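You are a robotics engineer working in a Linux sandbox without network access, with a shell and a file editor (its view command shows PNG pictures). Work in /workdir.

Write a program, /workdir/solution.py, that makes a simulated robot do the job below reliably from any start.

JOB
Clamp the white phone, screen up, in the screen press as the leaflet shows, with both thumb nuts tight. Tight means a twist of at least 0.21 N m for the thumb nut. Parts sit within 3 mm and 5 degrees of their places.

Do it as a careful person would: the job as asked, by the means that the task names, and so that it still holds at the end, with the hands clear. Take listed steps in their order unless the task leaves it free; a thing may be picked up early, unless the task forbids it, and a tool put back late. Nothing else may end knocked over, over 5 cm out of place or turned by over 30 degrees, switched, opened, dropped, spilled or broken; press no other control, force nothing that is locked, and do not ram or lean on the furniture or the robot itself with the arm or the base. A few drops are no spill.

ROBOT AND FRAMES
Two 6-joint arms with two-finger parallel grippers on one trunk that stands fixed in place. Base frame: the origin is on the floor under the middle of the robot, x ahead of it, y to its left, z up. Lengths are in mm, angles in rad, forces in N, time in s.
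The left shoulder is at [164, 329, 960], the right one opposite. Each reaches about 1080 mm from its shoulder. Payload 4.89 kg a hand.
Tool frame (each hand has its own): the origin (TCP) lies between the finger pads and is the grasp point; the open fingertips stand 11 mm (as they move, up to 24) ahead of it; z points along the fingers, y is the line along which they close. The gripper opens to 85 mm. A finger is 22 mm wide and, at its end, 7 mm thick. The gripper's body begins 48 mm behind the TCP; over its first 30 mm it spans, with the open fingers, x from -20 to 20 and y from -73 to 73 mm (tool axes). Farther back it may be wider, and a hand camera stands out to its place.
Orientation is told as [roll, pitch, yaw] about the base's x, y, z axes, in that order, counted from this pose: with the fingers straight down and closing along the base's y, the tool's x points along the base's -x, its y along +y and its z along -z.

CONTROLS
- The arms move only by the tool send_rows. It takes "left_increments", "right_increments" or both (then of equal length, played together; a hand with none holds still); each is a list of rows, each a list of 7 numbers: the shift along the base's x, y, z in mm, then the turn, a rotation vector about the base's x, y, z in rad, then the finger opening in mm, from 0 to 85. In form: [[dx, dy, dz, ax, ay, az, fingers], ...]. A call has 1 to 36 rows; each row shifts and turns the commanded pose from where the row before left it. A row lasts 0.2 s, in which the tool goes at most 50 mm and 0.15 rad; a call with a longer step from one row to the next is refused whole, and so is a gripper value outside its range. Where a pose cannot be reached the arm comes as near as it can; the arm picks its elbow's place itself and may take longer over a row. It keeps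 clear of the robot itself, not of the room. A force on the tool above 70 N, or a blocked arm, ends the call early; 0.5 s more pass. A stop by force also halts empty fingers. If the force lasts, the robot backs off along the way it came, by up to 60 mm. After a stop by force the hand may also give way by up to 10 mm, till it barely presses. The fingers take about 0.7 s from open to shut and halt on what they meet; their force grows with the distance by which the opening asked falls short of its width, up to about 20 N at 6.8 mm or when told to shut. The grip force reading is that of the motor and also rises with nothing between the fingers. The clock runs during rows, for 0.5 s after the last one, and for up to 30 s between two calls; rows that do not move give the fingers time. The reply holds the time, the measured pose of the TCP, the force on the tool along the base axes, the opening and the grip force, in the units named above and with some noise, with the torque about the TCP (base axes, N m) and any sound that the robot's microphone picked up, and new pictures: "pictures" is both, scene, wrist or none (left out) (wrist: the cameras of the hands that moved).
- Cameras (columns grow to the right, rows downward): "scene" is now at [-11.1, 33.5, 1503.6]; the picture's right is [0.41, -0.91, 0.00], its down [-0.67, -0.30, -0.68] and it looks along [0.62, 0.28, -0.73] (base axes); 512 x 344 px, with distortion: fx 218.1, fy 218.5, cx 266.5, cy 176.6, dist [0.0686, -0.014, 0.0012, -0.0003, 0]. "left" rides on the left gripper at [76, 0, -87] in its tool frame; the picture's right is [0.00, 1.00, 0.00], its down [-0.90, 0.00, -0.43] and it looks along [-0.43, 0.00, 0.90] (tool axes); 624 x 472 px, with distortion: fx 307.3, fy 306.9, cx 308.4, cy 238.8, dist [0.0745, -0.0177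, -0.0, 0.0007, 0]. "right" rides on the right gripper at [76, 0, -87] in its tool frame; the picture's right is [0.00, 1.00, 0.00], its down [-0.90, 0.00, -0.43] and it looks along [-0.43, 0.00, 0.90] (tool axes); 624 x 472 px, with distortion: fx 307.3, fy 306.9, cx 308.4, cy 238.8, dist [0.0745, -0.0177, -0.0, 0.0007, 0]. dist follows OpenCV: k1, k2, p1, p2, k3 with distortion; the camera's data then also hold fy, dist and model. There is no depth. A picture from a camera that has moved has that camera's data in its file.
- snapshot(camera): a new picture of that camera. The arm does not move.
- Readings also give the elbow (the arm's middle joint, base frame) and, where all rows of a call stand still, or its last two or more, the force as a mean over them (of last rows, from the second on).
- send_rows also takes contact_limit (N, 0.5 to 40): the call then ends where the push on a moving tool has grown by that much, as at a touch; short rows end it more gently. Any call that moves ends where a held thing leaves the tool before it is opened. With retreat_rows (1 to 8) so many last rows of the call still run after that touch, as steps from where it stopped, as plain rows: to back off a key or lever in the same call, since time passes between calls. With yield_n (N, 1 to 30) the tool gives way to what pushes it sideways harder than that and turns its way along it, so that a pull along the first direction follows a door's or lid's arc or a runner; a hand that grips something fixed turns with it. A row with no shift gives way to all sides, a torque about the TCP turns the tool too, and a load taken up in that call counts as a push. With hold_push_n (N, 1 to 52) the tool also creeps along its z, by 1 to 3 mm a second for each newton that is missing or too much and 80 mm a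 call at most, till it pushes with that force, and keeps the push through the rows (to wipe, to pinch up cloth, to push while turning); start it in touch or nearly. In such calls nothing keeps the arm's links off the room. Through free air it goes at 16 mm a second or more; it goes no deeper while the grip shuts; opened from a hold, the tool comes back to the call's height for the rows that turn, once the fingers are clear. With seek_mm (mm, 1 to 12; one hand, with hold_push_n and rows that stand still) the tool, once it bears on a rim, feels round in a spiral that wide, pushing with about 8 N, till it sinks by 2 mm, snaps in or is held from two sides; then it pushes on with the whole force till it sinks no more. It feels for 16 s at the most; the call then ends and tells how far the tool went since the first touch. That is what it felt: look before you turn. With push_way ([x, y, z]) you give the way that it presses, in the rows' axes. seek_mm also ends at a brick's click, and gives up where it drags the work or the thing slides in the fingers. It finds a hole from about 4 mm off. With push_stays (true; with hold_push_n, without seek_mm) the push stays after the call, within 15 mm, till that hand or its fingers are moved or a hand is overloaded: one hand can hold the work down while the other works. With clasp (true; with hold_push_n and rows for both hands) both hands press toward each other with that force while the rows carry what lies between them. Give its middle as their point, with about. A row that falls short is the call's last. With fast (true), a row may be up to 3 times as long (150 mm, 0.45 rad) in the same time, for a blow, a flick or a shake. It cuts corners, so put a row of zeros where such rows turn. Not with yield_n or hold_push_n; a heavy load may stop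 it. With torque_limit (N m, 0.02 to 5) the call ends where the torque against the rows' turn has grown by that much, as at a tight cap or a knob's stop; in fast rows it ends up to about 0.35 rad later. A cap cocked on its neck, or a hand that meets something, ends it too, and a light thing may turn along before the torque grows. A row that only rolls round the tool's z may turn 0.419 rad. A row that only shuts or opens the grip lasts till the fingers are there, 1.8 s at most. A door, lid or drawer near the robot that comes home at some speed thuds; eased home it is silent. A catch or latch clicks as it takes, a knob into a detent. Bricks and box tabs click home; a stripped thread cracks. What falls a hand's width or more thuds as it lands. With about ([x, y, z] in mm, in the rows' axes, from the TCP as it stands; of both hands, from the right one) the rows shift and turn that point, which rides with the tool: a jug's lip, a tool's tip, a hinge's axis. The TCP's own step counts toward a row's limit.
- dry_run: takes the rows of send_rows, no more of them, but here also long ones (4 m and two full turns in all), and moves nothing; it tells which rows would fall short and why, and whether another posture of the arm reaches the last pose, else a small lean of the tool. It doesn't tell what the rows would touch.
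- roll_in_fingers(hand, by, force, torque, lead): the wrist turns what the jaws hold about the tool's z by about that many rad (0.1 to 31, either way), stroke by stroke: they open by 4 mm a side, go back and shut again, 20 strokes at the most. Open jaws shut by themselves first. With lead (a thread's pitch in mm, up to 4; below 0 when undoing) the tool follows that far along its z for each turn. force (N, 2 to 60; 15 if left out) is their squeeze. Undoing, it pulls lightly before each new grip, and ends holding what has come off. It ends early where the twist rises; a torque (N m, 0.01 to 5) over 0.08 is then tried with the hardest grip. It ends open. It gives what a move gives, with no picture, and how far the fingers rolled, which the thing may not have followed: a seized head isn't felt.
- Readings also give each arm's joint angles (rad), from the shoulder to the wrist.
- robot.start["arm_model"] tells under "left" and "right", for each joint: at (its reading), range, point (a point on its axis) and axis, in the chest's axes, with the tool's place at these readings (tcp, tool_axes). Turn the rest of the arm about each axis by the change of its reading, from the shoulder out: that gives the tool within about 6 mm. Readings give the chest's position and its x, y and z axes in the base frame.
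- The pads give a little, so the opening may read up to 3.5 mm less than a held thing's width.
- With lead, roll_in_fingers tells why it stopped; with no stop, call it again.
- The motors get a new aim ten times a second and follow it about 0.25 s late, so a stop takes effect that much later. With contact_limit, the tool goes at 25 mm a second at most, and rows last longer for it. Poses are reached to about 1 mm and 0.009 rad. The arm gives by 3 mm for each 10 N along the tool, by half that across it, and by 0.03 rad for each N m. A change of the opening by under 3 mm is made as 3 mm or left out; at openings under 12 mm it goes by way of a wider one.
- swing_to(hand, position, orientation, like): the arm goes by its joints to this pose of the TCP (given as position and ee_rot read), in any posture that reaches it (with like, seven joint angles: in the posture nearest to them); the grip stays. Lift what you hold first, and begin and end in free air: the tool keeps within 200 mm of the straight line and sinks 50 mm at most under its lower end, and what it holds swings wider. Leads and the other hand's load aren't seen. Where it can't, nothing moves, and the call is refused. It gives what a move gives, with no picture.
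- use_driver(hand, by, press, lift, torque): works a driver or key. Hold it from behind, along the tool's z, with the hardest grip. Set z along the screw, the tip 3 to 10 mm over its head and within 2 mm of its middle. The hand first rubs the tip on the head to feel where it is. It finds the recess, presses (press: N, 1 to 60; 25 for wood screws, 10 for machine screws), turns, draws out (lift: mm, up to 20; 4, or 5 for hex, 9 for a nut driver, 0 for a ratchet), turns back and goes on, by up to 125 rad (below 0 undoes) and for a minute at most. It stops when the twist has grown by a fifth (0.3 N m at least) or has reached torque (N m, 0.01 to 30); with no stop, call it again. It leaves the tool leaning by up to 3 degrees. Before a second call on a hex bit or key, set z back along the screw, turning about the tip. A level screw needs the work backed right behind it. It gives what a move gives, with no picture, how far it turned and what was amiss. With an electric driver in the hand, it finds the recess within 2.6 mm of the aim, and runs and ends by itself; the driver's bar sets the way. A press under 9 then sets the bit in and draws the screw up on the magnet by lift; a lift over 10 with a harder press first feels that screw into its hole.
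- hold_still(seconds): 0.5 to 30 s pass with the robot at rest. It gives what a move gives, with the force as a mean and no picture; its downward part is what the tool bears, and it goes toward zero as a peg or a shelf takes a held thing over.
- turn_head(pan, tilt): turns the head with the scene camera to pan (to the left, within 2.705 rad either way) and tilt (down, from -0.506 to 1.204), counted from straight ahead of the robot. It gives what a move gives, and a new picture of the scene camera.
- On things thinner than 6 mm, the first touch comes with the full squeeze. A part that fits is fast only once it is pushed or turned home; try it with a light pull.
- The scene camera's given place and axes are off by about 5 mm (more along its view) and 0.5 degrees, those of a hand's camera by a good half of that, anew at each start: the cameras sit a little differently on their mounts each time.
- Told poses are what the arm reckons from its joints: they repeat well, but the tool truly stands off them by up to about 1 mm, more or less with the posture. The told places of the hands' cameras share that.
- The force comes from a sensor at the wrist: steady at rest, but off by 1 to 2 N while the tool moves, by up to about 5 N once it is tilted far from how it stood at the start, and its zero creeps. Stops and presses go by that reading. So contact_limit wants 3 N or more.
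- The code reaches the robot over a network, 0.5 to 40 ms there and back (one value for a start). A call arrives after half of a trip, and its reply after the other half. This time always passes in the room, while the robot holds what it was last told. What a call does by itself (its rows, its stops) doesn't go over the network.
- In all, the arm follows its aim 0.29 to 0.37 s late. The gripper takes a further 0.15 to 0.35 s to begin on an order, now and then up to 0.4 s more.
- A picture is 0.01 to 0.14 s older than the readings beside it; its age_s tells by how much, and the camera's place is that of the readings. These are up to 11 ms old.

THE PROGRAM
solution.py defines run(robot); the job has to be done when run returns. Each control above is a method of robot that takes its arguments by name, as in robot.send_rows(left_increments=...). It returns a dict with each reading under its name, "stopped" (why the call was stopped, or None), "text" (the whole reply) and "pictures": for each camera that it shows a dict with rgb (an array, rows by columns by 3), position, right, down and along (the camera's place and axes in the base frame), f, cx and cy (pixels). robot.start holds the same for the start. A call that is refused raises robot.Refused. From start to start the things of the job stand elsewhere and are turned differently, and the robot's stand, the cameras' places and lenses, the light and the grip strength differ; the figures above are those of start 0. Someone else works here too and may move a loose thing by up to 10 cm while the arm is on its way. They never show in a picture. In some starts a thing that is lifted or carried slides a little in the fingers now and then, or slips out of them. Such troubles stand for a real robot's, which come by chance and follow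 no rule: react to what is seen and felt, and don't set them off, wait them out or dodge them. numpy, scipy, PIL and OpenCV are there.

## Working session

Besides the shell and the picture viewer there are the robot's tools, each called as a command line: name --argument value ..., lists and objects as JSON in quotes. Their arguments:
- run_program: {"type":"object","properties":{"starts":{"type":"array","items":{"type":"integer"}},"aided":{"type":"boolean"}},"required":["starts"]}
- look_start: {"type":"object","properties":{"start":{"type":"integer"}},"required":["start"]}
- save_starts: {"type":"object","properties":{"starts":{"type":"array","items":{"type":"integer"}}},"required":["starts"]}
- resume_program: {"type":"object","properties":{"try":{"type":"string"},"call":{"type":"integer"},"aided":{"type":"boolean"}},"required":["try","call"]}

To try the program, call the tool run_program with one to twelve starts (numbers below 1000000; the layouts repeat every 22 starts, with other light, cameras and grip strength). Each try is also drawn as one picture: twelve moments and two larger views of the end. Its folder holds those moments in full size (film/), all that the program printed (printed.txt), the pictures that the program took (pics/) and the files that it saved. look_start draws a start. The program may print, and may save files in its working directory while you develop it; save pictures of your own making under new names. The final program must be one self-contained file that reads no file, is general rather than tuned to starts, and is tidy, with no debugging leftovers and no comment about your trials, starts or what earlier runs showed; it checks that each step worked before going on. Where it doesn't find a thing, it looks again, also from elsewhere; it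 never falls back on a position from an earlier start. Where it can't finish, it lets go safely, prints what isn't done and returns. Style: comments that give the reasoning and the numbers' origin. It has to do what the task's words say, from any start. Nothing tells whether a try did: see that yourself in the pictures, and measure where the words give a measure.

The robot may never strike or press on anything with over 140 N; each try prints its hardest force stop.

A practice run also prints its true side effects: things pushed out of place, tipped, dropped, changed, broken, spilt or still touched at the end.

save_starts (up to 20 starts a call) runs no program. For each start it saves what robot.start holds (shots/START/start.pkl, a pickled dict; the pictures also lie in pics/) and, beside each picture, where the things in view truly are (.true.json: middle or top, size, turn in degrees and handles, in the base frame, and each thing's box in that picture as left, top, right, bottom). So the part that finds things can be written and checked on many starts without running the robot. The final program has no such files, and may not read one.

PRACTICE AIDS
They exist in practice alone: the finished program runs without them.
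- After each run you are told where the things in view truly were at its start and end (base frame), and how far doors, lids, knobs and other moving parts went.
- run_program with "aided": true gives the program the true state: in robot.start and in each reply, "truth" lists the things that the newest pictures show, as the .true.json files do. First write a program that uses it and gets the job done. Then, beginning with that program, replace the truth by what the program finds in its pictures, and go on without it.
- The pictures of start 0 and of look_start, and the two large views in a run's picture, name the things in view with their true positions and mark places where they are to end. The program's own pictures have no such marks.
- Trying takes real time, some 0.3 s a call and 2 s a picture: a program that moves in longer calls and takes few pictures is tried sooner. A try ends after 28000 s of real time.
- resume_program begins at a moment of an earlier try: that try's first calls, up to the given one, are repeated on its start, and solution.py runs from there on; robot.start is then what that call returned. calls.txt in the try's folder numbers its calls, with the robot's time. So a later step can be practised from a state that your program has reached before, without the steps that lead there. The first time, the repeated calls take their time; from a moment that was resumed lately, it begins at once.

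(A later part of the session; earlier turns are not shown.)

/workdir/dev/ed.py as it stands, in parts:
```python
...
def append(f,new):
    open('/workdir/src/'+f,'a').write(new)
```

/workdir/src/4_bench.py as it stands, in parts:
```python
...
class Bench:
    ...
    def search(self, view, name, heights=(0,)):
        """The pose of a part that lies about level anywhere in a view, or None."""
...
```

View /workdir/runs/036_start78/film.png

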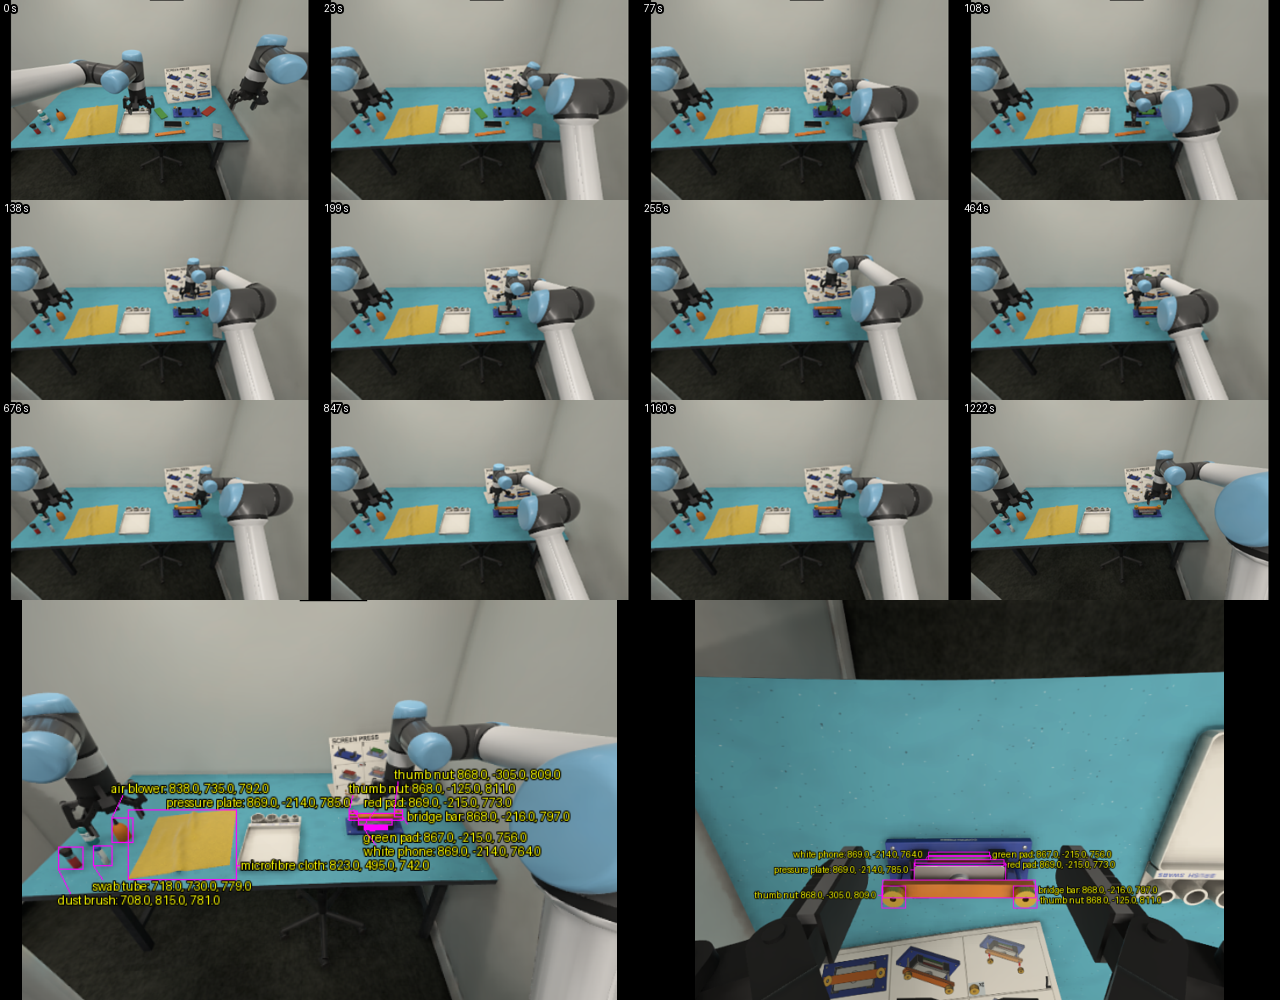

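```bash
cd /workdir; sed -n '/run_down\|roll_in_fingers\|draw_up\|tighten\|locate .*nut/p' runs/036_start78/log.txt | cut -c1-250 | tail -48; cat > dev/t33.py <<'EOF'
import glob,re
for f in sorted(glob.glob('/workdir/runs/0*/log.txt')):
    L=[l for l in open(f) if 'draw_up Q' in l or ' tighten ' in l]
    out=[]
    for l in L:
        if ' tighten ' in l: out.append('|'); continue
        m=re.search(r'Q (\w+) +([\d.]+) steps (\d+).*: (.*)',l)
        if m:
            v=[int(x) for x in m[4].split()]
            out.append(f'{m[1][0]}{m[3]}/{max(v) if v else 0}')
    if len(out)>1: print(f.split('/')[-2].ljust(13),' '.join(out))
EOF
python3 dev/t33.py
```

```text
 258.4 #137 locate first thumb nut [ 930.67 -126.91  741.5 ] [  0.5   0.  -90.1] local [-88.15  63.42   1.02] [0.5 0.  0. ]
 296.2 #157 locate first thumb nut [ 867.26 -124.92  810.59] [  0.   -0.  -90.1] local [-90.07  -0.    70.1 ] [ 0. -0. -0.]
 373.7 #163     roll_in_fingers {'lead': 1.25, 'by': 31.0} ['fingers rolled: 19.373', 'strokes: 7'] [866.7, -124.3, 834.0] [0.005, -0.016, -2.365] F [-0.3, 0.0, 0.3] T [0.01, -0.03, 0.01] 40.9
 375.1 #164 run_down ('first thumb nut',) done 
 384.5 #167 locate first thumb nut [ 867.2  -124.76  806.69] [  0.   -0.1 -90.1] local [-90.23  -0.06  66.2 ] [ 0. -0. -0.]
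 463.8 #173     roll_in_fingers {'lead': 1.25, 'by': 14.586891636510854} ['fingers rolled: 12.287', 'strokes: 8', 'stopped: it turns too hard, or the strokes slip, at about 0.85 N m'] [867.2, -123.8, 832.0] [-0.004, -0.005, -1.365] F [-0.5, -0.3, 0.0
 465.2 #174 run_down ('first thumb nut',) done 
 473.2 #177 locate first thumb nut [ 867.21 -124.95  804.22] [  0.   -0.  -90.1] local [-90.04  -0.05  63.73] [ 0. -0. -0.]
 476.6 #179 locate second thumb nut [ 748.49 -199.33  741.53] [  0.5   0.  -90.1] local [ -15.57 -118.7     1.02] [0.5 0.  0. ]
 519.3 #200 locate second thumb nut [ 867.09 -304.92  810.73] [  0.   -0.  -90.1] local [89.93 -0.   70.2 ] [ 0. -0. -0.]
 598.5 #207     roll_in_fingers {'lead': 1.25, 'by': 31.0} ['fingers rolled: 19.722', 'strokes: 7'] [867.2, -303.9, 835.0] [0.007, 0.009, -2.714] F [-1.1, -0.2, -0.1] T [0.01, -0.14, 0.03] 42.3
 599.9 #208 run_down ('second thumb nut',) done 
 610.7 #212 locate second thumb nut [ 867.07 -305.    806.78] [  0.   -0.  -90.1] local [90.01 -0.03 66.25] [0. 0. 0.]
 676.1 #218     roll_in_fingers {'lead': 1.25, 'by': 14.821238653508187} ['fingers rolled: 14.818', 'strokes: 6'] [867.6, -304.4, 832.0] [0.009, -0.009, -0.957] F [-0.8, 0.2, -0.4] T [-0.04, -0.1, 0.02] 42.0
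 677.5 #219 run_down ('second thumb nut',) done 
 684.5 #222 locate second thumb nut [ 867.06 -304.84  803.77] [  0.   -0.1 -90.1] local [89.85 -0.04 63.24] [ 0. -0. -0.]
 705.0 #228     roll_in_fingers {'lead': 1.25, 'by': 2.6, 'torque': 0.26} ['fingers rolled: 2.601', 'strokes: 2'] [867.3, -302.3, 829.8] [-0.002, 0.0, -1.303] F [-0.7, 0.2, -0.2] T [-0.05, -0.08, 0.0] 42.0
 730.4 #234     roll_in_fingers {'lead': 1.25, 'by': 2.6, 'torque': 0.26} ['fingers rolled: 0.0', 'strokes: 2', 'stopped: the twist at the wrist rose to the torque asked for'] [867.3, -124.5, 831.4] [0.002, 0.002, 1.074] F [-0.5, 0.1, 0.2] T [-0.01, 
 731.8 #235 tighten () done False
 748.2 #240     roll_in_fingers {'lead': 1.25, 'by': 2.6, 'torque': 0.26} ['fingers rolled: 2.601', 'strokes: 2'] [867.3, -303.5, 830.7] [0.0, 0.004, -1.3] F [-0.2, -0.2, 0.1] T [0.02, 0.01, 0.03] 42.3
 774.7 #247     roll_in_fingers {'lead': 1.25, 'by': 2.6, 'torque': 0.26} ['fingers rolled: 0.157', 'strokes: 2', 'stopped: the twist at the wrist rose to the torque asked for'] [867.2, -124.5, 831.2] [0.0, -0.004, 1.073] F [-1.5, -0.3, -0.2] T [0.03
 776.1 #248 tighten () done False
 792.9 #253     roll_in_fingers {'lead': 1.25, 'by': 2.6, 'torque': 0.26} ['fingers rolled: 2.601', 'strokes: 2'] [867.1, -303.1, 830.6] [0.0, 0.0, -1.298] F [-0.8, -0.4, -0.1] T [0.07, -0.1, 0.03] 44.0
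 817.5 #259     roll_in_fingers {'lead': 1.25, 'by': 2.6, 'torque': 0.26} ['fingers rolled: 0.157', 'strokes: 2', 'stopped: the twist at the wrist rose to the torque asked for'] [867.2, -124.2, 829.4] [0.003, -0.004, 1.077] F [-0.6, 0.6, -0.3] T [-0.
 818.9 #260 tighten () done False
 841.2 #265     roll_in_fingers {'lead': 1.25, 'by': 2.6, 'torque': 0.26} ['fingers rolled: 0.628', 'strokes: 2', 'stopped: the twist at the wrist rose to the torque asked for'] [867.6, -303.6, 831.5] [0.002, -0.002, 1.173] F [-0.7, -0.6, -0.4] T [0.
 863.0 #271     roll_in_fingers {'lead': 1.25, 'by': 2.6, 'torque': 0.26} ['fingers rolled: 0.017', 'strokes: 2', 'stopped: the twist at the wrist rose to the torque asked for'] [867.3, -124.5, 831.0] [0.002, 0.005, 1.093] F [-0.4, -0.1, -0.3] T [0.0
 881.4 #284 draw_up Q second 1.00 steps 6 [] -> [] grip 40.6: 5 10 62 55 50 45
 903.5 #300 draw_up Q first  1.00 steps 10 [] -> [] grip 41.2: 3 14 10 4 -8 -3 29 47 73 71
 918.0 #309 draw_up Q second 1.00 steps 4 [] -> [] grip 41.1: 7 64 62 59
 938.0 #324 draw_up Q first  1.00 steps 10 [] -> [] grip 41.1: 8 17 11 6 -8 -9 22 47 70 72
 953.7 #334 draw_up Q second 1.00 steps 3 [] -> [] grip 40.9: 4 64 58
1046.3 #418 draw_up Q first  0.00 steps 76 [] -> [] grip 40.3: 4 7 8 7 7 7 8 8 13 12 13 15 14 13 13 15 14 15 13 16 12 9 6 0 2 14 16 16 16 17 15 16 18 17 19 17 18 18 18 20 20 18 20 21 21 20 19 23 21 22 22 23 24 21 24 23 23 27 24 22 25 23 22 26 26 25 2
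1046.3 #418 tighten () done False
1071.9 #424     roll_in_fingers {'lead': 1.25, 'by': 2.6, 'torque': 0.26} ['fingers rolled: 0.0', 'strokes: 2', 'stopped: the twist at the wrist rose to the torque asked for'] [867.3, -304.8, 830.9] [-0.004, 0.0, 1.252] F [-0.9, 0.1, -0.4] T [-0.04, 
1095.5 #431     roll_in_fingers {'lead': 1.25, 'by': 2.6, 'torque': 0.26} ['fingers rolled: 0.017', 'strokes: 2', 'stopped: the twist at the wrist rose to the torque asked for'] [867.1, -124.4, 831.0] [0.0, 0.0, 0.99] F [-1.1, 0.2, -0.7] T [-0.04, -0
1112.8 #443 draw_up Q second 1.00 steps 5 [] -> [] grip 40.6: 10 44 53 46 44
1148.7 #472 draw_up Q first  1.00 steps 23 [] -> [] grip 40.6: 2 9 17 22 20 17 13 7 -1 -4 0 18 26 27 27 32 29 28 22 19 30 70 77
1164.7 #482 draw_up Q second 1.00 steps 4 [] -> [] grip 41.4: 7 63 60 56
1179.3 #491 draw_up Q first  1.00 steps 4 [] -> [] grip 40.7: 12 69 64 60
1195.1 #502 draw_up Q second 1.00 steps 3 [] -> [] grip 40.8: 13 64 59
1208.9 #511 draw_up Q first  1.00 steps 3 [] -> [] grip 40.4: 4 70 65
1208.9 #511 tighten () done True
011_start10   | | | |
017_start5    | |
017_start9    | |
020_start27   | | | |
020_start28   | |
027_start25   | |
028_start25   s14/38 f46/48 s14/41 f76/43 | f36/41 s14/44 f76/46 s76/46
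029_start147  | s76/33 f76/36 s76/40 f76/38 |
029_start176  | s14/56 f14/54 s15/61 f16/54 |
029_start26   s39/46 f76/55 s17/49 f23/47 |
029_start30   s76/46 f76/44 s76/46 f76/44 |
029_start31   s26/54 f9/61 s5/57 f11/57 |
029_start32   | s26/61 f27/55 s5/55 f7/54 |
029_start33   | s59/45 f64/51 s13/55 f21/47 |
029_start34   s76/41 f44/53 s76/50 f23/54 |
029_start35   s18/54 f6/67 s21/48 f6/64 |
029_start36   s76/47 f36/51 s76/49 f76/52 |
029_start38   s22/60 f20/48 s5/49 f76/52 |
029_start40   s22/55 f21/59 s76/50 f23/52 |
031_start101  s42/44 f56/45 s18/48 f69/51 s16/52 f4/34 |
031_start102  s76/40 f76/41 s76/43 f76/50 s20/33 f5/31 |
031_start103  s75/57 f11/48 s76/52 f12/47 s12/47 f10/44 |
031_start105  s20/55 f23/55 s21/50 f5/49 s4/42 f4/55 |
031_start106  s76/44 f76/10 s76/30 f76/36 s14/40 f14/35 |
031_start108  | s45/61 f63/61 s22/59 f22/63 s18/50 f21/51 |
031_start109  | s16/47 f7/57 s19/59 f8/61 s4/42 f7/59 |
031_start111  s7/49 f9/65 s9/70 f9/60 s10/60 f9/54 |
031_start23   s13/55 f23/51 s16/47 f27/55 s14/49 f5/52 |
031_start24   s76/44 f76/44 s76/44 f76/41 s10/42 f5/39 |
031_start29   | | | s7/70 f5/51 s7/69 f5/48 s5/57 f4/49 |
031_start43   s10/51 f9/45 s11/67 f12/49 s11/61 f13/44 |
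036_start47   s10/44 f9/51 s11/49 f33/57 s11/60 f10/52 |
036_start53   s76/46 f76/49 s76/47 f76/47 s4/47 f18/55 |
036_start54   s76/46 f56/48 s76/46 f76/50 s18/43 f14/42 |
036_start56   s22/47 f42/52 s69/53 f21/53 s4/47 f5/32 |
036_start57   s76/44 f39/46 s76/43 f76/45 s17/45 f5/27 |
036_start60   | | | | s76/50 f76/45 s32/42 f76/45 s10/39 f5/34 |
036_start62   s14/49 f23/46 s14/66 f5/47 s14/58 f5/56 |
036_start70   s23/54 f7/54 s5/53 f8/57 s3/60 f7/58 |
036_start73   s8/65 f12/48 s9/62 f13/61 s9/62 f14/61 |
036_start75   s11/57 f18/56 s12/58 f23/49 s11/46 f4/43 |
036_start78   | | | s6/62 f10/73 s4/64 f10/72 s3/64 f76/29 | s5/53 f23/77 s4/63 f4/69 s3/64 f3/70 |
036_start79   s12/53 f13/58 s13/50 f66/55 s12/52 f5/34 |
```

```bash
cd /workdir; ls runs | tr '\n' ' ' | cut -c1-3000; echo; ls dev; grep -H "draw_up Q" runs/0*/log.txt | grep -v '\[\] -> \[\]' | cut -c1-330
```

```text
002_start1 004_start10 005_start10 006_start10 007_start10 008_start10 009_start10 010_start10 011_start10 012_start10 013_start10 014_start10 015_start10 016_start0 016_start1 016_start11 016_start14 016_start4 016_start7 017_start12 017_start13 017_start15 017_start17 017_start18 017_start2 017_start21 017_start3 017_start5 017_start6 017_start8 017_start9 018_start0 018_start1 018_start10 018_start11 018_start14 018_start16 018_start17 018_start19 018_start20 018_start21 018_start4 018_start7 019_start0 019_start20 020_start22 020_start23 020_start24 020_start25 020_start26 020_start27 020_start28 020_start29 020_start39 020_start41 020_start42 020_start43 024_start28 025_start25 026_start25 027_start25 028_start25 029_start147 029_start176 029_start26 029_start30 029_start31 029_start32 029_start33 029_start34 029_start35 029_start36 029_start38 029_start40 030_start100 030_start101 030_start102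 030_start103 030_start104 030_start105 030_start106 030_start107 030_start108 030_start109 030_start110 030_start111 031_start101 031_start102 031_start103 031_start105 031_start106 031_start108 031_start109 031_start111 031_start23 031_start24 031_start29 031_start43 032_start44 032_start45 032_start46 032_start47 032_start48 032_start49 032_start50 032_start51 032_start52 032_start53 032_start54 032_start55 033_start56 033_start57 033_start58 033_start59 033_start60 033_start61 033_start62 033_start63 033_start64 033_start65 033_start66 033_start67 034_start68 034_start69 034_start70 034_start71 034_start72 034_start73 034_start74 034_start75 034_start76 034_start77 034_start78 034_start79 035_start75 036_start47 036_start53 036_start54 036_start56 036_start57 036_start60 036_start62 036_start70 036_start73 036_start75 036_start78 036_start79 

b75.pkl
ba.py
base.py
benches
cal.pkl
cal10.pkl
cam.py
col.py
dims.pkl
dims.py
dims2.py
ed.py
lib.py
margins.py
misc.py
mk_tq.py
mont.py
probe75.py
reach.py
rolls.py
show.py
show2.py
slips.py
t1.py
t10.py
t11.py
t12.py
t13.py
t14.py
t14b.py
t15.py
t16.py
t17.py
t18.py
t19.py
t2.py
t20.py
t21.py
t22.py
t23.py
t24.py
t25.py
t26.py
t27.py
t28.py
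t29.py
t3.py
t30.py
t31.py
t32.py
t33.py
t4.py
t5.py
t6.py
t7.py
t8.py
t9.py
tri.py
wall.py
x1.py
x_drop.py
x_dry.py
x_tq.py
xh.py
runs/028_start25/log.txt:1016.2 #38  draw_up Q second 0.36 steps 14 [82.0, 169.0] -> [82.0, 168.0] grip 26.0: 0 7 5 2 0 -4 -11 -13 10 28 37 32 38 36
runs/028_start25/log.txt:1076.3 #90  draw_up Q first  0.38 steps 46 [82.0, 168.0] -> [58.0, 168.0] grip 26.1: 0 4 0 -1 -4 -9 -10 15 28 28 28 29 29 24 35 36 30 33 38 12 20 31 26 31 22 19 13 14 20 14 12 12 10 6 8 6 1 0 -3 -10 -11 16 33 48 36 33
runs/028_start25/log.txt:1104.0 #110 draw_up Q second 0.39 steps 14 [58.0, 168.0] -> [58.0, 168.0] grip 25.7: 0 7 8 2 0 -1 -3 -10 -10 16 40 39 41 38
runs/028_start25/log.txt:1197.6 #192 draw_up Q first  0.35 steps 76 [58.0, 168.0] -> [41.0, 168.0] grip 25.6: 8 34 32 32 28 26 20 21 22 20 13 14 9 8 4 -1 0 -6 -8 -11 23 34 32 40 32 34 26 29 27 25 24 20 12 16 14 3 8 1 0 -3 -12 -9 -12 3 21 20 14 43 31 29 33 32 29 22 24 28 24 21 17 18 14 14 10 7 4 -7 -4 -2 -14 -12 16 29 40 32 32 34
runs/028_start25/log.txt:1311.6 #236 draw_up Q first  0.36 steps 36 [41.0, 168.0] -> [34.0, 168.0] grip 25.8: -3 -1 -8 -9 -11 17 19 26 37 36 31 22 24 23 25 20 22 25 24 23 14 13 12 10 5 5 -1 -4 -10 -12 -10 16 34 41 37 31
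runs/028_start25/log.txt:1337.7 #255 draw_up Q second 0.40 steps 14 [34.0, 168.0] -> [34.0, 168.0] grip 26.0: -1 9 6 2 2 -2 -4 -11 -11 13 36 43 44 35
runs/028_start25/log.txt:1430.7 #336 draw_up Q first  0.40 steps 76 [34.0, 168.0] -> [31.0, 168.0] grip 26.5: -1 6 2 3 1 -2 -4 -11 4 19 44 40 38 35 30 25 27 24 24 23 16 16 11 7 5 5 -7 -4 -5 -5 -14 8 26 45 36 36 30 32 30 24 27 25 22 19 18 15 12 7 3 2 -3 -7 -8 -11 6 26 46 44 36 33 30 29 29 27 24 21 18 16 15 11 6 7 3 1 -3 -5
runs/028_start25/log.txt:1528.3 #419 draw_up Q second 0.38 steps 76 [31.0, 168.0] -> [31.0, 167.0] grip 25.9: 0 13 11 3 5 -3 -2 -12 -10 6 27 46 43 40 35 31 32 29 23 22 16 16 14 12 8 9 6 1 0 -7 -9 -13 11 37 36 44 31 33 30 29 23 23 19 18 15 14 7 8 8 -1 -4 -3 -7 -9 -11 28 41 43 37 37 35 31 28 26 24 21 15 14 11 11 3 2 -3 0 -1 -12
runs/029_start147/log.txt:1217.9 #446 draw_up Q second 0.30 steps 76 [-126.0, -19.0] -> [-126.0, -25.0] grip 21.6: 2 16 14 12 11 8 5 4 -1 -2 -4 -9 -9 16 27 30 32 29 28 23 24 23 21 18 17 13 14 12 9 6 4 2 1 -3 -4 -10 5 23 31 33 30 28 30 28 25 23 21 19 20 15 13 11 9 5 3 0 -2 -3 -8 -9 14 31 32 30 26 27 23 26 21 20 19 18 14 13 11 8
runs/029_start147/log.txt:1320.3 #530 draw_up Q first  0.28 steps 76 [-126.0, -25.0] -> [-128.0, -25.0] grip 21.4: 11 32 32 27 26 24 25 18 20 18 17 12 11 10 2 3 2 -2 -3 -5 -13 -1 19 31 33 25 28 29 23 21 19 18 11 14 12 9 6 7 2 0 -2 -3 -11 -11 8 25 36 27 28 27 16 24 23 22 19 15 15 12 2 7 3 2 1 -2 -3 -10 -11 11 30 31 28 27 26 23 22
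runs/029_start147/log.txt:1424.7 #615 draw_up Q second 0.33 steps 76 [-128.0, -25.0] -> [-128.0, -31.0] grip 22.1: 1 23 20 19 18 13 12 12 5 7 3 -5 -1 -3 -8 -3 16 29 35 32 30 29 29 26 23 22 19 19 16 14 11 9 8 4 3 -4 -4 -10 -9 11 24 40 32 30 32 29 27 28 20 23 24 21 19 16 7 9 6 3 -3 1 -3 -8 6 19 39 34 34 30 30 28 27 23 21 21 19 15
runs/029_start147/log.txt:1524.8 #697 draw_up Q first  0.34 steps 76 [-128.0, -31.0] -> [-129.0, -31.0] grip 21.6: -1 35 37 35 29 29 28 25 23 22 19 18 15 12 11 6 2 1 1 -2 -3 -10 -1 22 38 34 29 29 24 26 25 22 19 17 11 7 9 8 6 4 1 0 -5 -7 -8 6 27 36 33 30 28 26 27 24 23 18 16 13 14 9 8 -4 1 1 -1 -5 -13 -12 15 35 37 36 32 30 27 26
runs/029_start176/log.txt: 894.9 #307 draw_up Q second 0.42 steps 14 [130.0, -9.0] -> [130.0, -16.0] grip 38.3: -8 14 13 6 -2 -8 -11 1 18 38 34 39 44 56
runs/029_start176/log.txt: 923.5 #328 draw_up Q first  0.46 steps 14 [131.0, -16.0] -> [119.0, -16.0] grip 38.6: -1 7 -2 -15 -8 13 33 37 32 37 44 44 45 54
runs/029_start176/log.txt: 954.2 #352 draw_up Q second 0.45 steps 15 [119.0, -16.0] -> [119.0, -17.0] grip 38.6: 0 29 25 18 18 13 9 6 1 -7 -14 19 38 61 61
runs/029_start176/log.txt: 986.0 #376 draw_up Q first  0.43 steps 16 [119.0, -17.0] -> [114.0, -17.0] grip 38.7: 3 23 21 20 16 11 5 9 -1 -4 -10 13 34 43 54 42
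runs/029_start26/log.txt: 856.4 #320 draw_up Q second 0.43 steps 39 [-137.0, 42.0] -> [-137.0, 28.0] grip 30.2: -3 2 -2 -10 -11 18 28 39 38 42 39 42 39 40 37 40 30 27 31 33 27 22 22 17 14 11 12 7 2 -4 0 -12 -9 17 27 46 44 46 40
runs/029_start26/log.txt: 953.6 #402 draw_up Q first  0.42 steps 76 [-137.0, 28.0] -> [-163.0, 29.0] grip 30.1: -4 -1 -5 -12 16 27 33 36 31 38 34 27 41 39 43 43 44 38 32 39 36 31 25 25 20 19 15 18 14 7 4 2 -5 0 -9 3 25 35 49 42 43 36 36 36 30 32 28 23 25 26 20 17 11 10 8 7 3 -6 -6 -15 9 31 42 55 44 41 37 38 33 29 34 28 26 22 22 
runs/029_start26/log.txt: 989.2 #426 draw_up Q second 0.42 steps 17 [-163.0, 29.0] -> [-163.0, 28.0] grip 29.9: 4 19 19 16 12 8 5 0 -1 -4 -13 11 22 43 49 45 40
runs/029_start26/log.txt:1027.0 #455 draw_up Q first  0.44 steps 23 [-163.0, 28.0] -> [-165.0, 28.0] grip 29.7: 8 36 33 30 26 29 24 19 19 15 11 10 6 0 -4 -7 -9 6 28 45 44 43 47
runs/029_start30/log.txt: 823.4 #314 draw_up Q second 0.40 steps 76 [-103.0, 138.0] -> [-103.0, 124.0] grip 27.8: -10 -4 21 35 36 40 41 37 38 34 38 36 29 26 26 22 25 24 20 14 14 13 8 5 2 0 -4 -12 -12 11 27 46 43 39 38 28 31 25 23 26 22 17 18 13 13 10 8 1 -5 -5 -4 -12 -16 27 37 44 40 32 35 29 29 30 25 26 19 20 14 14 11 7 6 1 -2 -
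runs/029_start30/log.txt: 921.0 #397 draw_up Q first  0.41 steps 76 [-103.0, 124.0] -> [-121.0, 124.0] grip 27.9: -1 13 10 7 5 3 -3 -4 -10 1 20 41 30 41 41 43 42 40 33 26 24 32 25 26 22 21 17 16 11 9 7 2 -3 -10 -3 -11 -9 23 36 36 41 44 41 37 40 37 31 33 28 25 27 20 16 17 11 7 9 2 0 -4 -6 -10 8 29 39 41 41 39 35 36 35 27 29 25 24
runs/029_start30/log.txt:1017.6 #479 draw_up Q second 0.41 steps 76 [-121.0, 124.0] -> [-121.0, 122.0] grip 28.2: -1 11 7 2 -1 -4 -5 -10 1 26 37 44 40 38 34 29 32 30 27 26 19 19 14 9 10 8 2 1 -2 -6 -15 -4 23 46 37 36 33 33 28 30 25 21 24 20 16 14 12 10 3 4 -4 -5 -8 -11 0 23 46 44 42 37 33 29 29 30 26 21 13 17 14 12 8 4 2 0 -3 -8
runs/029_start30/log.txt:1113.4 #561 draw_up Q first  0.39 steps 76 [-121.0, 122.0] -> [-127.0, 122.0] grip 28.2: 7 32 30 33 26 28 24 23 15 15 15 11 9 4 3 0 -2 -12 -12 9 29 37 36 39 35 28 33 22 23 26 17 17 15 9 6 9 2 2 -2 -2 -7 -12 -2 23 44 41 42 33 33 29 29 28 23 22 19 19 13 9 10 5 0 -1 -2 -8 -13 -10 20 33 42 41 27 34 32 29 27 
runs/029_start31/log.txt: 960.3 #387 draw_up Q second 0.46 steps 26 [-92.0, -157.0] -> [-92.0, -170.0] grip 35.9: -1 30 29 25 22 27 22 12 16 11 9 3 0 -12 -11 18 45 34 25 28 31 32 41 35 51 54
runs/029_start31/log.txt: 980.9 #402 draw_up Q first  0.49 steps 9 [-92.0, -170.0] -> [-96.0, -170.0] grip 36.2: -5 2 -12 -10 12 34 52 61 46
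runs/029_start31/log.txt: 999.4 #415 draw_up Q second 0.53 steps 5 [-96.0, -170.0] -> [-96.0, -172.0] grip 35.6: 16 57 54 51 49
runs/029_start31/log.txt:1022.8 #432 draw_up Q first  0.47 steps 11 [-96.0, -172.0] -> [-97.0, -172.0] grip 36.3: -4 7 5 1 -10 -20 12 30 54 51 57
runs/029_start32/log.txt: 828.2 #290 draw_up Q second 0.42 steps 26 [-166.0, 13.0] -> [-166.0, 10.0] grip 27.9: 10 46 44 44 42 40 35 28 26 30 27 23 15 18 9 12 4 4 -4 -6 21 38 61 42 43 47
runs/029_start32/log.txt: 869.2 #322 draw_up Q first  0.44 steps 27 [-166.0, 10.0] -> [-177.0, 10.0] grip 27.5: 15 34 30 34 32 32 38 27 33 28 26 20 21 20 18 11 7 7 3 -5 -6 28 40 50 41 46 55
runs/029_start32/log.txt: 886.5 #333 draw_up Q second 0.46 steps 5 [-177.0, 10.0] -> [-177.0, 9.0] grip 27.9: 14 55 52 43 45
runs/029_start32/log.txt: 907.4 #347 draw_up Q first  0.42 steps 7 [-177.0, 9.0] -> [-180.0, 9.0] grip 27.5: -6 7 31 41 50 54 43
runs/029_start33/log.txt:1025.6 #382 draw_up Q second 0.44 steps 59 [43.0, -1.0] -> [50.0, -13.0] grip 31.0: -12 -2 -8 -1 18 31 20 38 31 37 28 30 28 29 22 25 26 22 17 17 11 13 -1 5 2 -4 -14 -9 -14 -12 12 28 35 39 30 34 41 36 37 30 29 28 26 23 23 17 14 10 9 5 1 -3 -8 -5 19 45 38 44 44
runs/029_start33/log.txt:1112.8 #455 draw_up Q first  0.43 steps 64 [50.0, -13.0] -> [22.0, -10.0] grip 30.9: 0 23 34 25 39 30 38 35 33 38 40 41 42 37 38 34 25 25 24 28 20 14 17 5 13 -1 -1 -9 2 -4 -8 -13 -24 1 19 13 37 43 45 27 34 42 27 22 33 32 26 27 23 20 18 15 15 8 2 1 -1 -8 7 25 35 51 44 44
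runs/029_start33/log.txt:1142.4 #476 draw_up Q second 0.46 steps 13 [22.0, -10.0] -> [22.0, -11.0] grip 30.7: 2 14 11 5 5 -2 -13 -11 7 32 55 52 45
runs/029_start33/log.txt:1173.9 #502 draw_up Q first  0.43 steps 21 [22.0, -11.0] -> [19.0, -11.0] grip 31.0: 3 28 23 26 22 22 17 13 10 10 4 1 -6 -8 -14 23 35 42 42 47 39
runs/029_start34/log.txt: 889.3 #345 draw_up Q second 0.36 steps 76 [-26.0, -46.0] -> [-22.0, -74.0] grip 32.8: -3 -10 12 15 28 31 27 22 23 38 24 36 33 31 38 28 35 25 33 23 32 24 19 19 15 23 20 16 10 -5 -1 2 -3 -4 -25 1 25 36 18 39 41 40 41 34 35 34 28 27 21 29 22 19 16 10 8 8 -6 -2 -5 -15 -1 20 39 39 40 34 40 33 34 30 30 32 20 
runs/029_start34/log.txt: 951.9 #396 draw_up Q first  0.42 steps 44 [-22.0, -74.0] -> [-28.0, -74.0] grip 33.3: 10 31 26 26 20 6 16 9 2 -1 -3 -6 -7 -15 3 17 32 42 39 42 32 39 35 29 29 23 24 22 19 15 14 8 6 -1 -2 -3 -5 -13 -1 26 44 32 53 47
runs/029_start34/log.txt:1049.0 #478 draw_up Q second 0.40 steps 76 [-28.0, -74.0] -> [-28.0, -84.0] grip 32.7: 16 33 33 33 27 28 19 21 22 10 10 3 6 2 -3 -12 -6 -14 3 30 34 50 34 31 40 37 27 27 34 24 24 25 17 18 13 4 4 4 1 -4 -14 -13 -2 30 37 48 46 34 36 42 34 29 25 26 28 25 19 16 13 4 4 4 -4 -9 -11 -14 13 33 37 39 43 48 39 30 3
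runs/029_start34/log.txt:1088.5 #507 draw_up Q first  0.44 steps 23 [-28.0, -84.0] -> [-30.0, -84.0] grip 32.7: 19 42 33 34 27 25 18 20 16 11 11 0 3 0 -8 -8 -14 11 28 52 38 54 47
runs/029_start35/log.txt: 876.0 #284 draw_up Q second 0.45 steps 18 [-133.0, -10.0] -> [-133.0, -24.0] grip 43.0: 2 4 2 -4 0 -3 -14 -5 19 31 27 21 29 31 36 50 48 54
runs/029_start35/log.txt: 893.8 #296 draw_up Q first  0.52 steps 6 [-132.0, -23.0] -> [-132.0, -22.0] grip 42.6: -23 13 28 55 67 64
runs/029_start35/log.txt: 926.7 #322 draw_up Q second 0.42 steps 21 [-132.0, -22.0] -> [-132.0, -30.0] grip 42.7: 4 31 37 34 34 29 25 20 18 14 10 3 1 -4 -12 6 23 39 42 48 45
runs/029_start35/log.txt: 943.5 #333 draw_up Q first  0.46 steps 6 [-132.0, -30.0] -> [-133.0, -30.0] grip 42.8: -21 -6 13 47 63 64
runs/029_start36/log.txt: 857.9 #337 draw_up Q second 0.41 steps 76 [-178.0, 137.0] -> [-178.0, 126.0] grip 22.8: -3 -2 10 27 45 44 47 40 36 32 32 32 30 29 22 23 15 22 13 15 12 11 9 3 6 1 -1 -7 18 35 35 39 32 34 36 33 32 27 27 25 23 16 20 17 15 13 9 7 7 1 -3 -6 25 35 39 40 35 36 35 29 28 29 27 27 23 22 20 16 12 8 8 5 2 3 -4 1
runs/029_start36/log.txt: 909.9 #379 draw_up Q first  0.44 steps 36 [-178.0, 126.0] -> [164.0, 126.0] grip 23.1: -3 -4 21 38 36 39 38 37 40 34 35 36 30 26 31 27 22 20 25 23 17 17 16 9 7 11 3 4 1 -3 12 30 44 46 43 51
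runs/029_start36/log.txt:1004.8 #464 draw_up Q second 0.39 steps 76 [164.0, 126.0] -> [164.0, 123.0] grip 22.8: -4 10 10 3 0 1 -8 1 22 49 36 44 39 35 33 30 23 18 25 21 22 16 17 11 11 9 6 -3 -6 -6 -4 20 46 43 42 33 30 31 29 30 26 25 24 24 20 19 13 13 11 7 6 -2 -7 -8 29 45 40 43 34 33 28 32 29 29 24 24 17 20 14 13 13 10 4 -1 2 -5
runs/029_start36/log.txt:1097.2 #545 draw_up Q first  0.39 steps 76 [164.0, 123.0] -> [157.0, 123.0] grip 22.9: 2 17 15 14 13 9 7 -2 0 -3 -5 25 38 42 39 32 36 35 31 26 25 27 22 23 21 18 12 10 11 4 4 4 -2 -7 2 32 40 45 40 34 29 33 32 27 27 24 21 24 19 18 18 13 12 9 3 2 -3 -5 10 36 52 41 35 38 31 30 32 28 28 24 23 22 20 18 14 12
runs/029_start38/log.txt: 864.8 #298 draw_up Q second 0.44 steps 22 [-141.0, 28.0] -> [-141.0, 14.0] grip 34.1: -1 25 20 20 15 15 8 7 4 -2 -9 -13 18 34 35 31 40 38 36 42 44 60
runs/029_start38/log.txt: 897.6 #323 draw_up Q first  0.42 steps 20 [-141.0, 14.0] -> [-162.0, 14.0] grip 34.1: -2 8 4 -1 -6 -12 18 32 35 30 29 38 39 35 28 38 40 35 48 45
runs/029_start38/log.txt: 917.3 #336 draw_up Q second 0.43 steps 5 [-162.0, 14.0] -> [-162.0, 13.0] grip 34.5: 7 49 45 43 41
runs/029_start38/log.txt:1014.0 #417 draw_up Q first  0.41 steps 76 [-162.0, 13.0] -> [169.0, 20.0] grip 33.4: 2 42 37 31 32 19 30 22 19 21 14 9 5 9 0 1 -17 -1 17 28 38 29 52 40 34 47 29 49 36 35 18 31 27 29 36 37 32 34 13 12 21 15 14 12 4 -7 -9 -10 -14 -6 17 26 36 37 31 37 30 29 24 32 29 30 26 30 26 17 21 15 11 11 5 -1 -9 -21 -
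runs/029_start40/log.txt: 834.0 #295 draw_up Q second 0.44 steps 22 [110.0, 65.0] -> [110.0, 60.0] grip 29.9: 10 28 33 30 27 23 18 20 16 14 11 10 4 -2 -6 -9 10 28 37 45 55 54
runs/029_start40/log.txt: 868.0 #322 draw_up Q first  0.42 steps 21 [110.0, 60.0] -> [107.0, 60.0] grip 29.5: 11 29 31 26 25 23 19 18 16 17 12 6 1 -1 -4 -10 19 33 59 48 48
runs/029_start40/log.txt: 962.7 #404 draw_up Q second 0.40 steps 76 [107.0, 60.0] -> [107.0, 52.0] grip 29.5: 7 37 36 36 33 32 29 28 21 22 15 12 12 5 5 4 -3 -11 -13 12 30 38 43 36 36 40 34 31 28 29 15 28 23 20 19 15 12 5 7 0 -3 -16 -1 27 43 45 40 48 41 34 29 30 33 28 24 23 22 17 15 8 10 2 4 2 0 -11 0 27 44 47 50 34 34 32 31 27
runs/029_start40/log.txt:1002.0 #433 draw_up Q first  0.43 steps 23 [107.0, 52.0] -> [105.0, 52.0] grip 30.0: 12 35 32 39 29 27 23 24 20 13 15 9 6 2 1 -1 -7 3 26 45 50 52 46
```

```bash
cd /workdir; cat > dev/t34.py <<'EOF'
import glob,re
for f in sorted(glob.glob('/workdir/runs/0[23]*/log.txt')):
    out=[]; seen=False
    for l in open(f):
        m=re.search(r'locate (first|second) thumb nut .* local \[([-\d. ]+)\]',l)
        if m:
            x,y,z=map(float,m[2].split())
            if 55<z<69: out.append(f'{m[1][0]}@{z:.1f}')
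        m=re.search(r"roll_in_fingers (\{.*?\}) \['fingers rolled: ([-\d.]+)', 'strokes: (\d+)'(.*?)\]",l)
        if m and out:
            st=m[4]; tag='H' if 'too hard' in st else 'T' if 'asked' in st else 'S' if 'stopped' in st else ''
            out.append(('s:' if 'torque' in m[1] else 'r:')+f'{float(m[2]):.1f}{tag}'); seen|='torque' in m[1]
    if seen: print(f.split('/')[-2].ljust(13),' '.join(out))
EOF
python3 dev/t34.py
```

```text
020_start22   f@66.0 r:13.6 f@63.4 r:20.2 s@66.4 r:15.5 s@63.3 s:1.4T s:0.2T s:0.3T s:0.3T s:0.3T s:1.0T s:0.3T s:0.0T
020_start23   f@66.6 r:16.8 f@62.9 r:19.7 s@66.6 r:16.5 s@63.6 s:0.0T s:0.0T s:0.2T s:0.0T s:0.2T s:0.0T s:0.0T s:0.2T
020_start24   f@66.3 r:15.3 f@63.1 r:19.7 s@66.6 r:16.5 s@63.1 s:0.0T s:0.5T s:0.1T s:1.6 s:1.6 s:0.1T s:0.3T s:0.1T
020_start25   f@66.2 r:14.8 f@63.3 r:19.7 s@66.9 r:18.0H s@63.2 s:0.2T s:0.2T s:0.3T s:0.3T s:0.3T s:0.3T s:0.3T s:1.0T
020_start27   f@66.5 r:12.5H f@63.5 r:19.7 s@66.5 r:16.0 s@63.1 s:2.6 s:0.3T s:2.6 s:0.3T s:2.6 s:0.3T s:0.3T s:0.3T s:0.3T s:0.3T s:0.4T s:0.2T s:0.4T s:0.3T
020_start28   f@66.1 r:14.0 f@63.6 r:19.7 s@65.9 r:12.9 s@63.5 s:2.6 s:2.6 s:0.6T s:0.0T s:0.0T s:0.0T s:0.0T s:0.0T s:0.0T s:0.0T
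020_start29   f@66.9 r:18.0 f@63.2 r:19.7 s@66.2 r:14.5 s@63.2 s:0.3T s:0.0T s:0.7T s:1.0T s:0.0T s:0.9T s:0.0T s:0.0T
020_start39   f@66.1 r:14.3 f@63.6 r:19.7 s@66.7 r:17.2 s@63.5 s:0.3T s:0.8T s:1.0T s:0.3T s:1.0T s:1.0T s:0.6T s:0.0T
020_start41   f@66.8 r:17.8 f@63.1 r:19.7 s@66.0 r:13.4 s@63.4 s:0.5T s:0.0T s:0.1T s:0.0T s:0.3T s:0.0T s:0.4T s:0.0T
020_start42   f@66.7 r:17.2 f@63.2 r:19.7 s@66.1 r:14.3 s@63.6 s:0.8T s:0.1T s:0.4T s:0.1T s:0.3T s:0.1T s:0.2T s:0.3T
020_start43   f@65.9 r:13.2 f@63.5 r:19.7 s@66.7 r:17.0 s@63.2 s:0.7T s:0.3T s:0.0T s:0.2T s:0.0T s:0.3T s:0.0T s:0.3T
029_start147  f@66.8 r:17.6 f@63.1 r:20.2 s@65.7 r:11.9 s@63.3 s:1.9T s:2.6 s:0.9T s:0.0T
029_start176  f@66.1 r:14.2 f@63.7 r:20.2 s@66.1 r:13.9 s@63.5 s:2.6 s:0.5T s:0.1T s:0.1T
029_start26   f@66.2 r:14.5 f@63.7 r:19.7 s@66.2 r:14.8 s@63.5 s:1.9T s:0.0T
029_start30   f@66.5 r:15.9 f@63.6 r:19.7 s@66.5 r:16.1 s@63.4 s:1.1T s:0.3T
029_start31   f@66.6 r:16.4 f@63.2 r:19.7 s@66.4 r:15.4 s@63.5 s:1.0T s:0.0T
029_start32   f@65.7 r:12.3 f@63.8 r:19.7 s@66.4 r:15.4 s@63.6 s:2.6 s:1.9T s:0.0T s:0.0T
029_start33   f@65.6 r:11.6 f@63.4 r:19.7 s@66.7 r:17.3 s@63.5 s:2.6 s:0.0T s:0.2T s:0.0T
029_start34   f@66.8 r:17.6 f@62.9 r:19.7 s@66.7 r:16.0 s@63.5 s:0.7T s:0.9T
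029_start35   f@67.2 r:19.4 f@63.0 r:19.7 s@66.1 r:12.1H s@63.9 s:0.1T s:0.0T
029_start36   f@66.2 r:14.4 f@63.4 r:19.7 s@66.8 r:17.5 s@63.4 s:0.0T s:0.0T
029_start38   f@66.2 r:14.6 f@63.3 r:19.7 s@66.4 r:15.7 s@63.5 s:1.6T s:0.2T
029_start40   f@66.6 r:16.4 f@63.3 r:19.7 s@66.1 r:14.3 s@63.4 s:1.9T s:0.9T
031_start101  f@66.2 r:14.7 f@63.2 r:19.7 s@66.4 r:15.7 s@63.2 s:1.9T s:0.3T
031_start102  f@66.7 r:17.3 f@63.1 r:19.7 s@66.4 r:15.5 s@63.5 s:0.0T s:1.0T
031_start103  f@66.6 r:16.4 f@63.4 r:20.2 s@66.7 r:15.6H s@63.2 s:0.9T s:0.1T
031_start105  f@66.0 r:13.5 f@63.5 r:19.7 s@66.7 r:16.9 s@63.4 s:2.0T s:0.3T
031_start106  f@66.4 r:15.5 f@63.2 r:19.7 s@66.4 r:15.7 s@63.5 s:1.8T s:0.1T
031_start108  f@66.2 r:14.7 f@63.4 r:19.7 s@66.6 r:16.8 s@63.0 s:2.6 s:2.6 s:1.7T s:1.8T
031_start109  f@66.5 r:16.1 f@63.5 r:19.7 s@65.8 r:12.6 s@63.5 s:2.6 s:1.4T s:0.2T s:0.0T
031_start111  f@66.7 r:17.1 f@63.5 r:19.7 s@66.1 r:13.9 s@63.2 s:2.0T s:0.2T
031_start23   f@66.2 r:14.4 f@63.5 r:19.7 s@66.6 r:16.6 s@63.4 s:0.8T s:0.2T
031_start24   f@66.0 r:13.7 f@63.0 r:19.7 s@66.5 r:16.0 s@63.3 s:2.1T s:0.3T
031_start29   f@66.8 r:13.0H f@64.4 r:19.7 s@65.9 r:13.0 s@63.6 s:2.6 s:0.0T s:2.6 s:0.0T s:2.6 s:0.0T s:1.9T s:0.0T
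031_start43   f@66.4 r:15.8 f@63.1 r:19.7 s@66.5 r:16.0 s@63.1 s:0.5T s:0.0T
036_start47   f@66.7 r:16.9 f@63.5 r:19.7 s@66.2 r:14.8 s@63.4 s:0.6T s:0.1T
036_start53   f@66.8 r:17.8 f@63.0 r:19.7 s@66.3 r:14.9 s@63.4 s:0.1T s:0.3T
036_start54   f@66.5 r:16.2 f@63.3 r:19.7 s@66.1 r:14.1 s@63.5 s:1.9T s:0.0T
036_start56   f@66.3 r:15.0 f@63.0 r:19.7 s@66.2 r:14.7 s@63.2 s:1.8T s:1.0T
036_start57   f@66.2 r:14.4 f@63.2 r:19.7 s@66.9 r:18.0 s@63.3 s:0.1T s:0.0T
036_start60   f@65.8 r:12.8 f@63.2 r:19.7 s@66.0 r:13.6H s@64.0 s:0.3T s:2.6 s:0.3T s:2.6 s:0.3T s:2.6 s:0.3T s:2.6 s:0.3T s:1.9T
036_start62   f@65.9 r:13.0 f@63.4 r:19.7 s@66.7 r:17.1 s@63.4 s:0.7T s:0.1T
036_start70   f@67.1 r:19.3 f@63.4 r:19.7 s@65.8 r:12.6 s@63.8 s:0.1T s:0.0T
036_start73   f@66.4 r:15.8 f@63.3 r:19.7 s@66.3 r:15.2 s@63.3 s:1.4T s:0.0T
036_start75   f@66.3 r:15.3 f@63.4 r:19.7 s@66.4 r:15.7 s@63.4 s:2.0T s:0.3T
036_start78   f@66.2 r:12.3H f@63.7 r:19.7 s@66.2 r:14.8 s@63.2 s:2.6 s:0.0T s:2.6 s:0.2T s:2.6 s:0.2T s:0.6T s:0.0T s:0.0T s:0.0T
036_start79   f@66.5 r:16.0 f@63.3 r:19.7 s@66.5 r:15.8 s@63.0 s:1.1T s:0.0T
```

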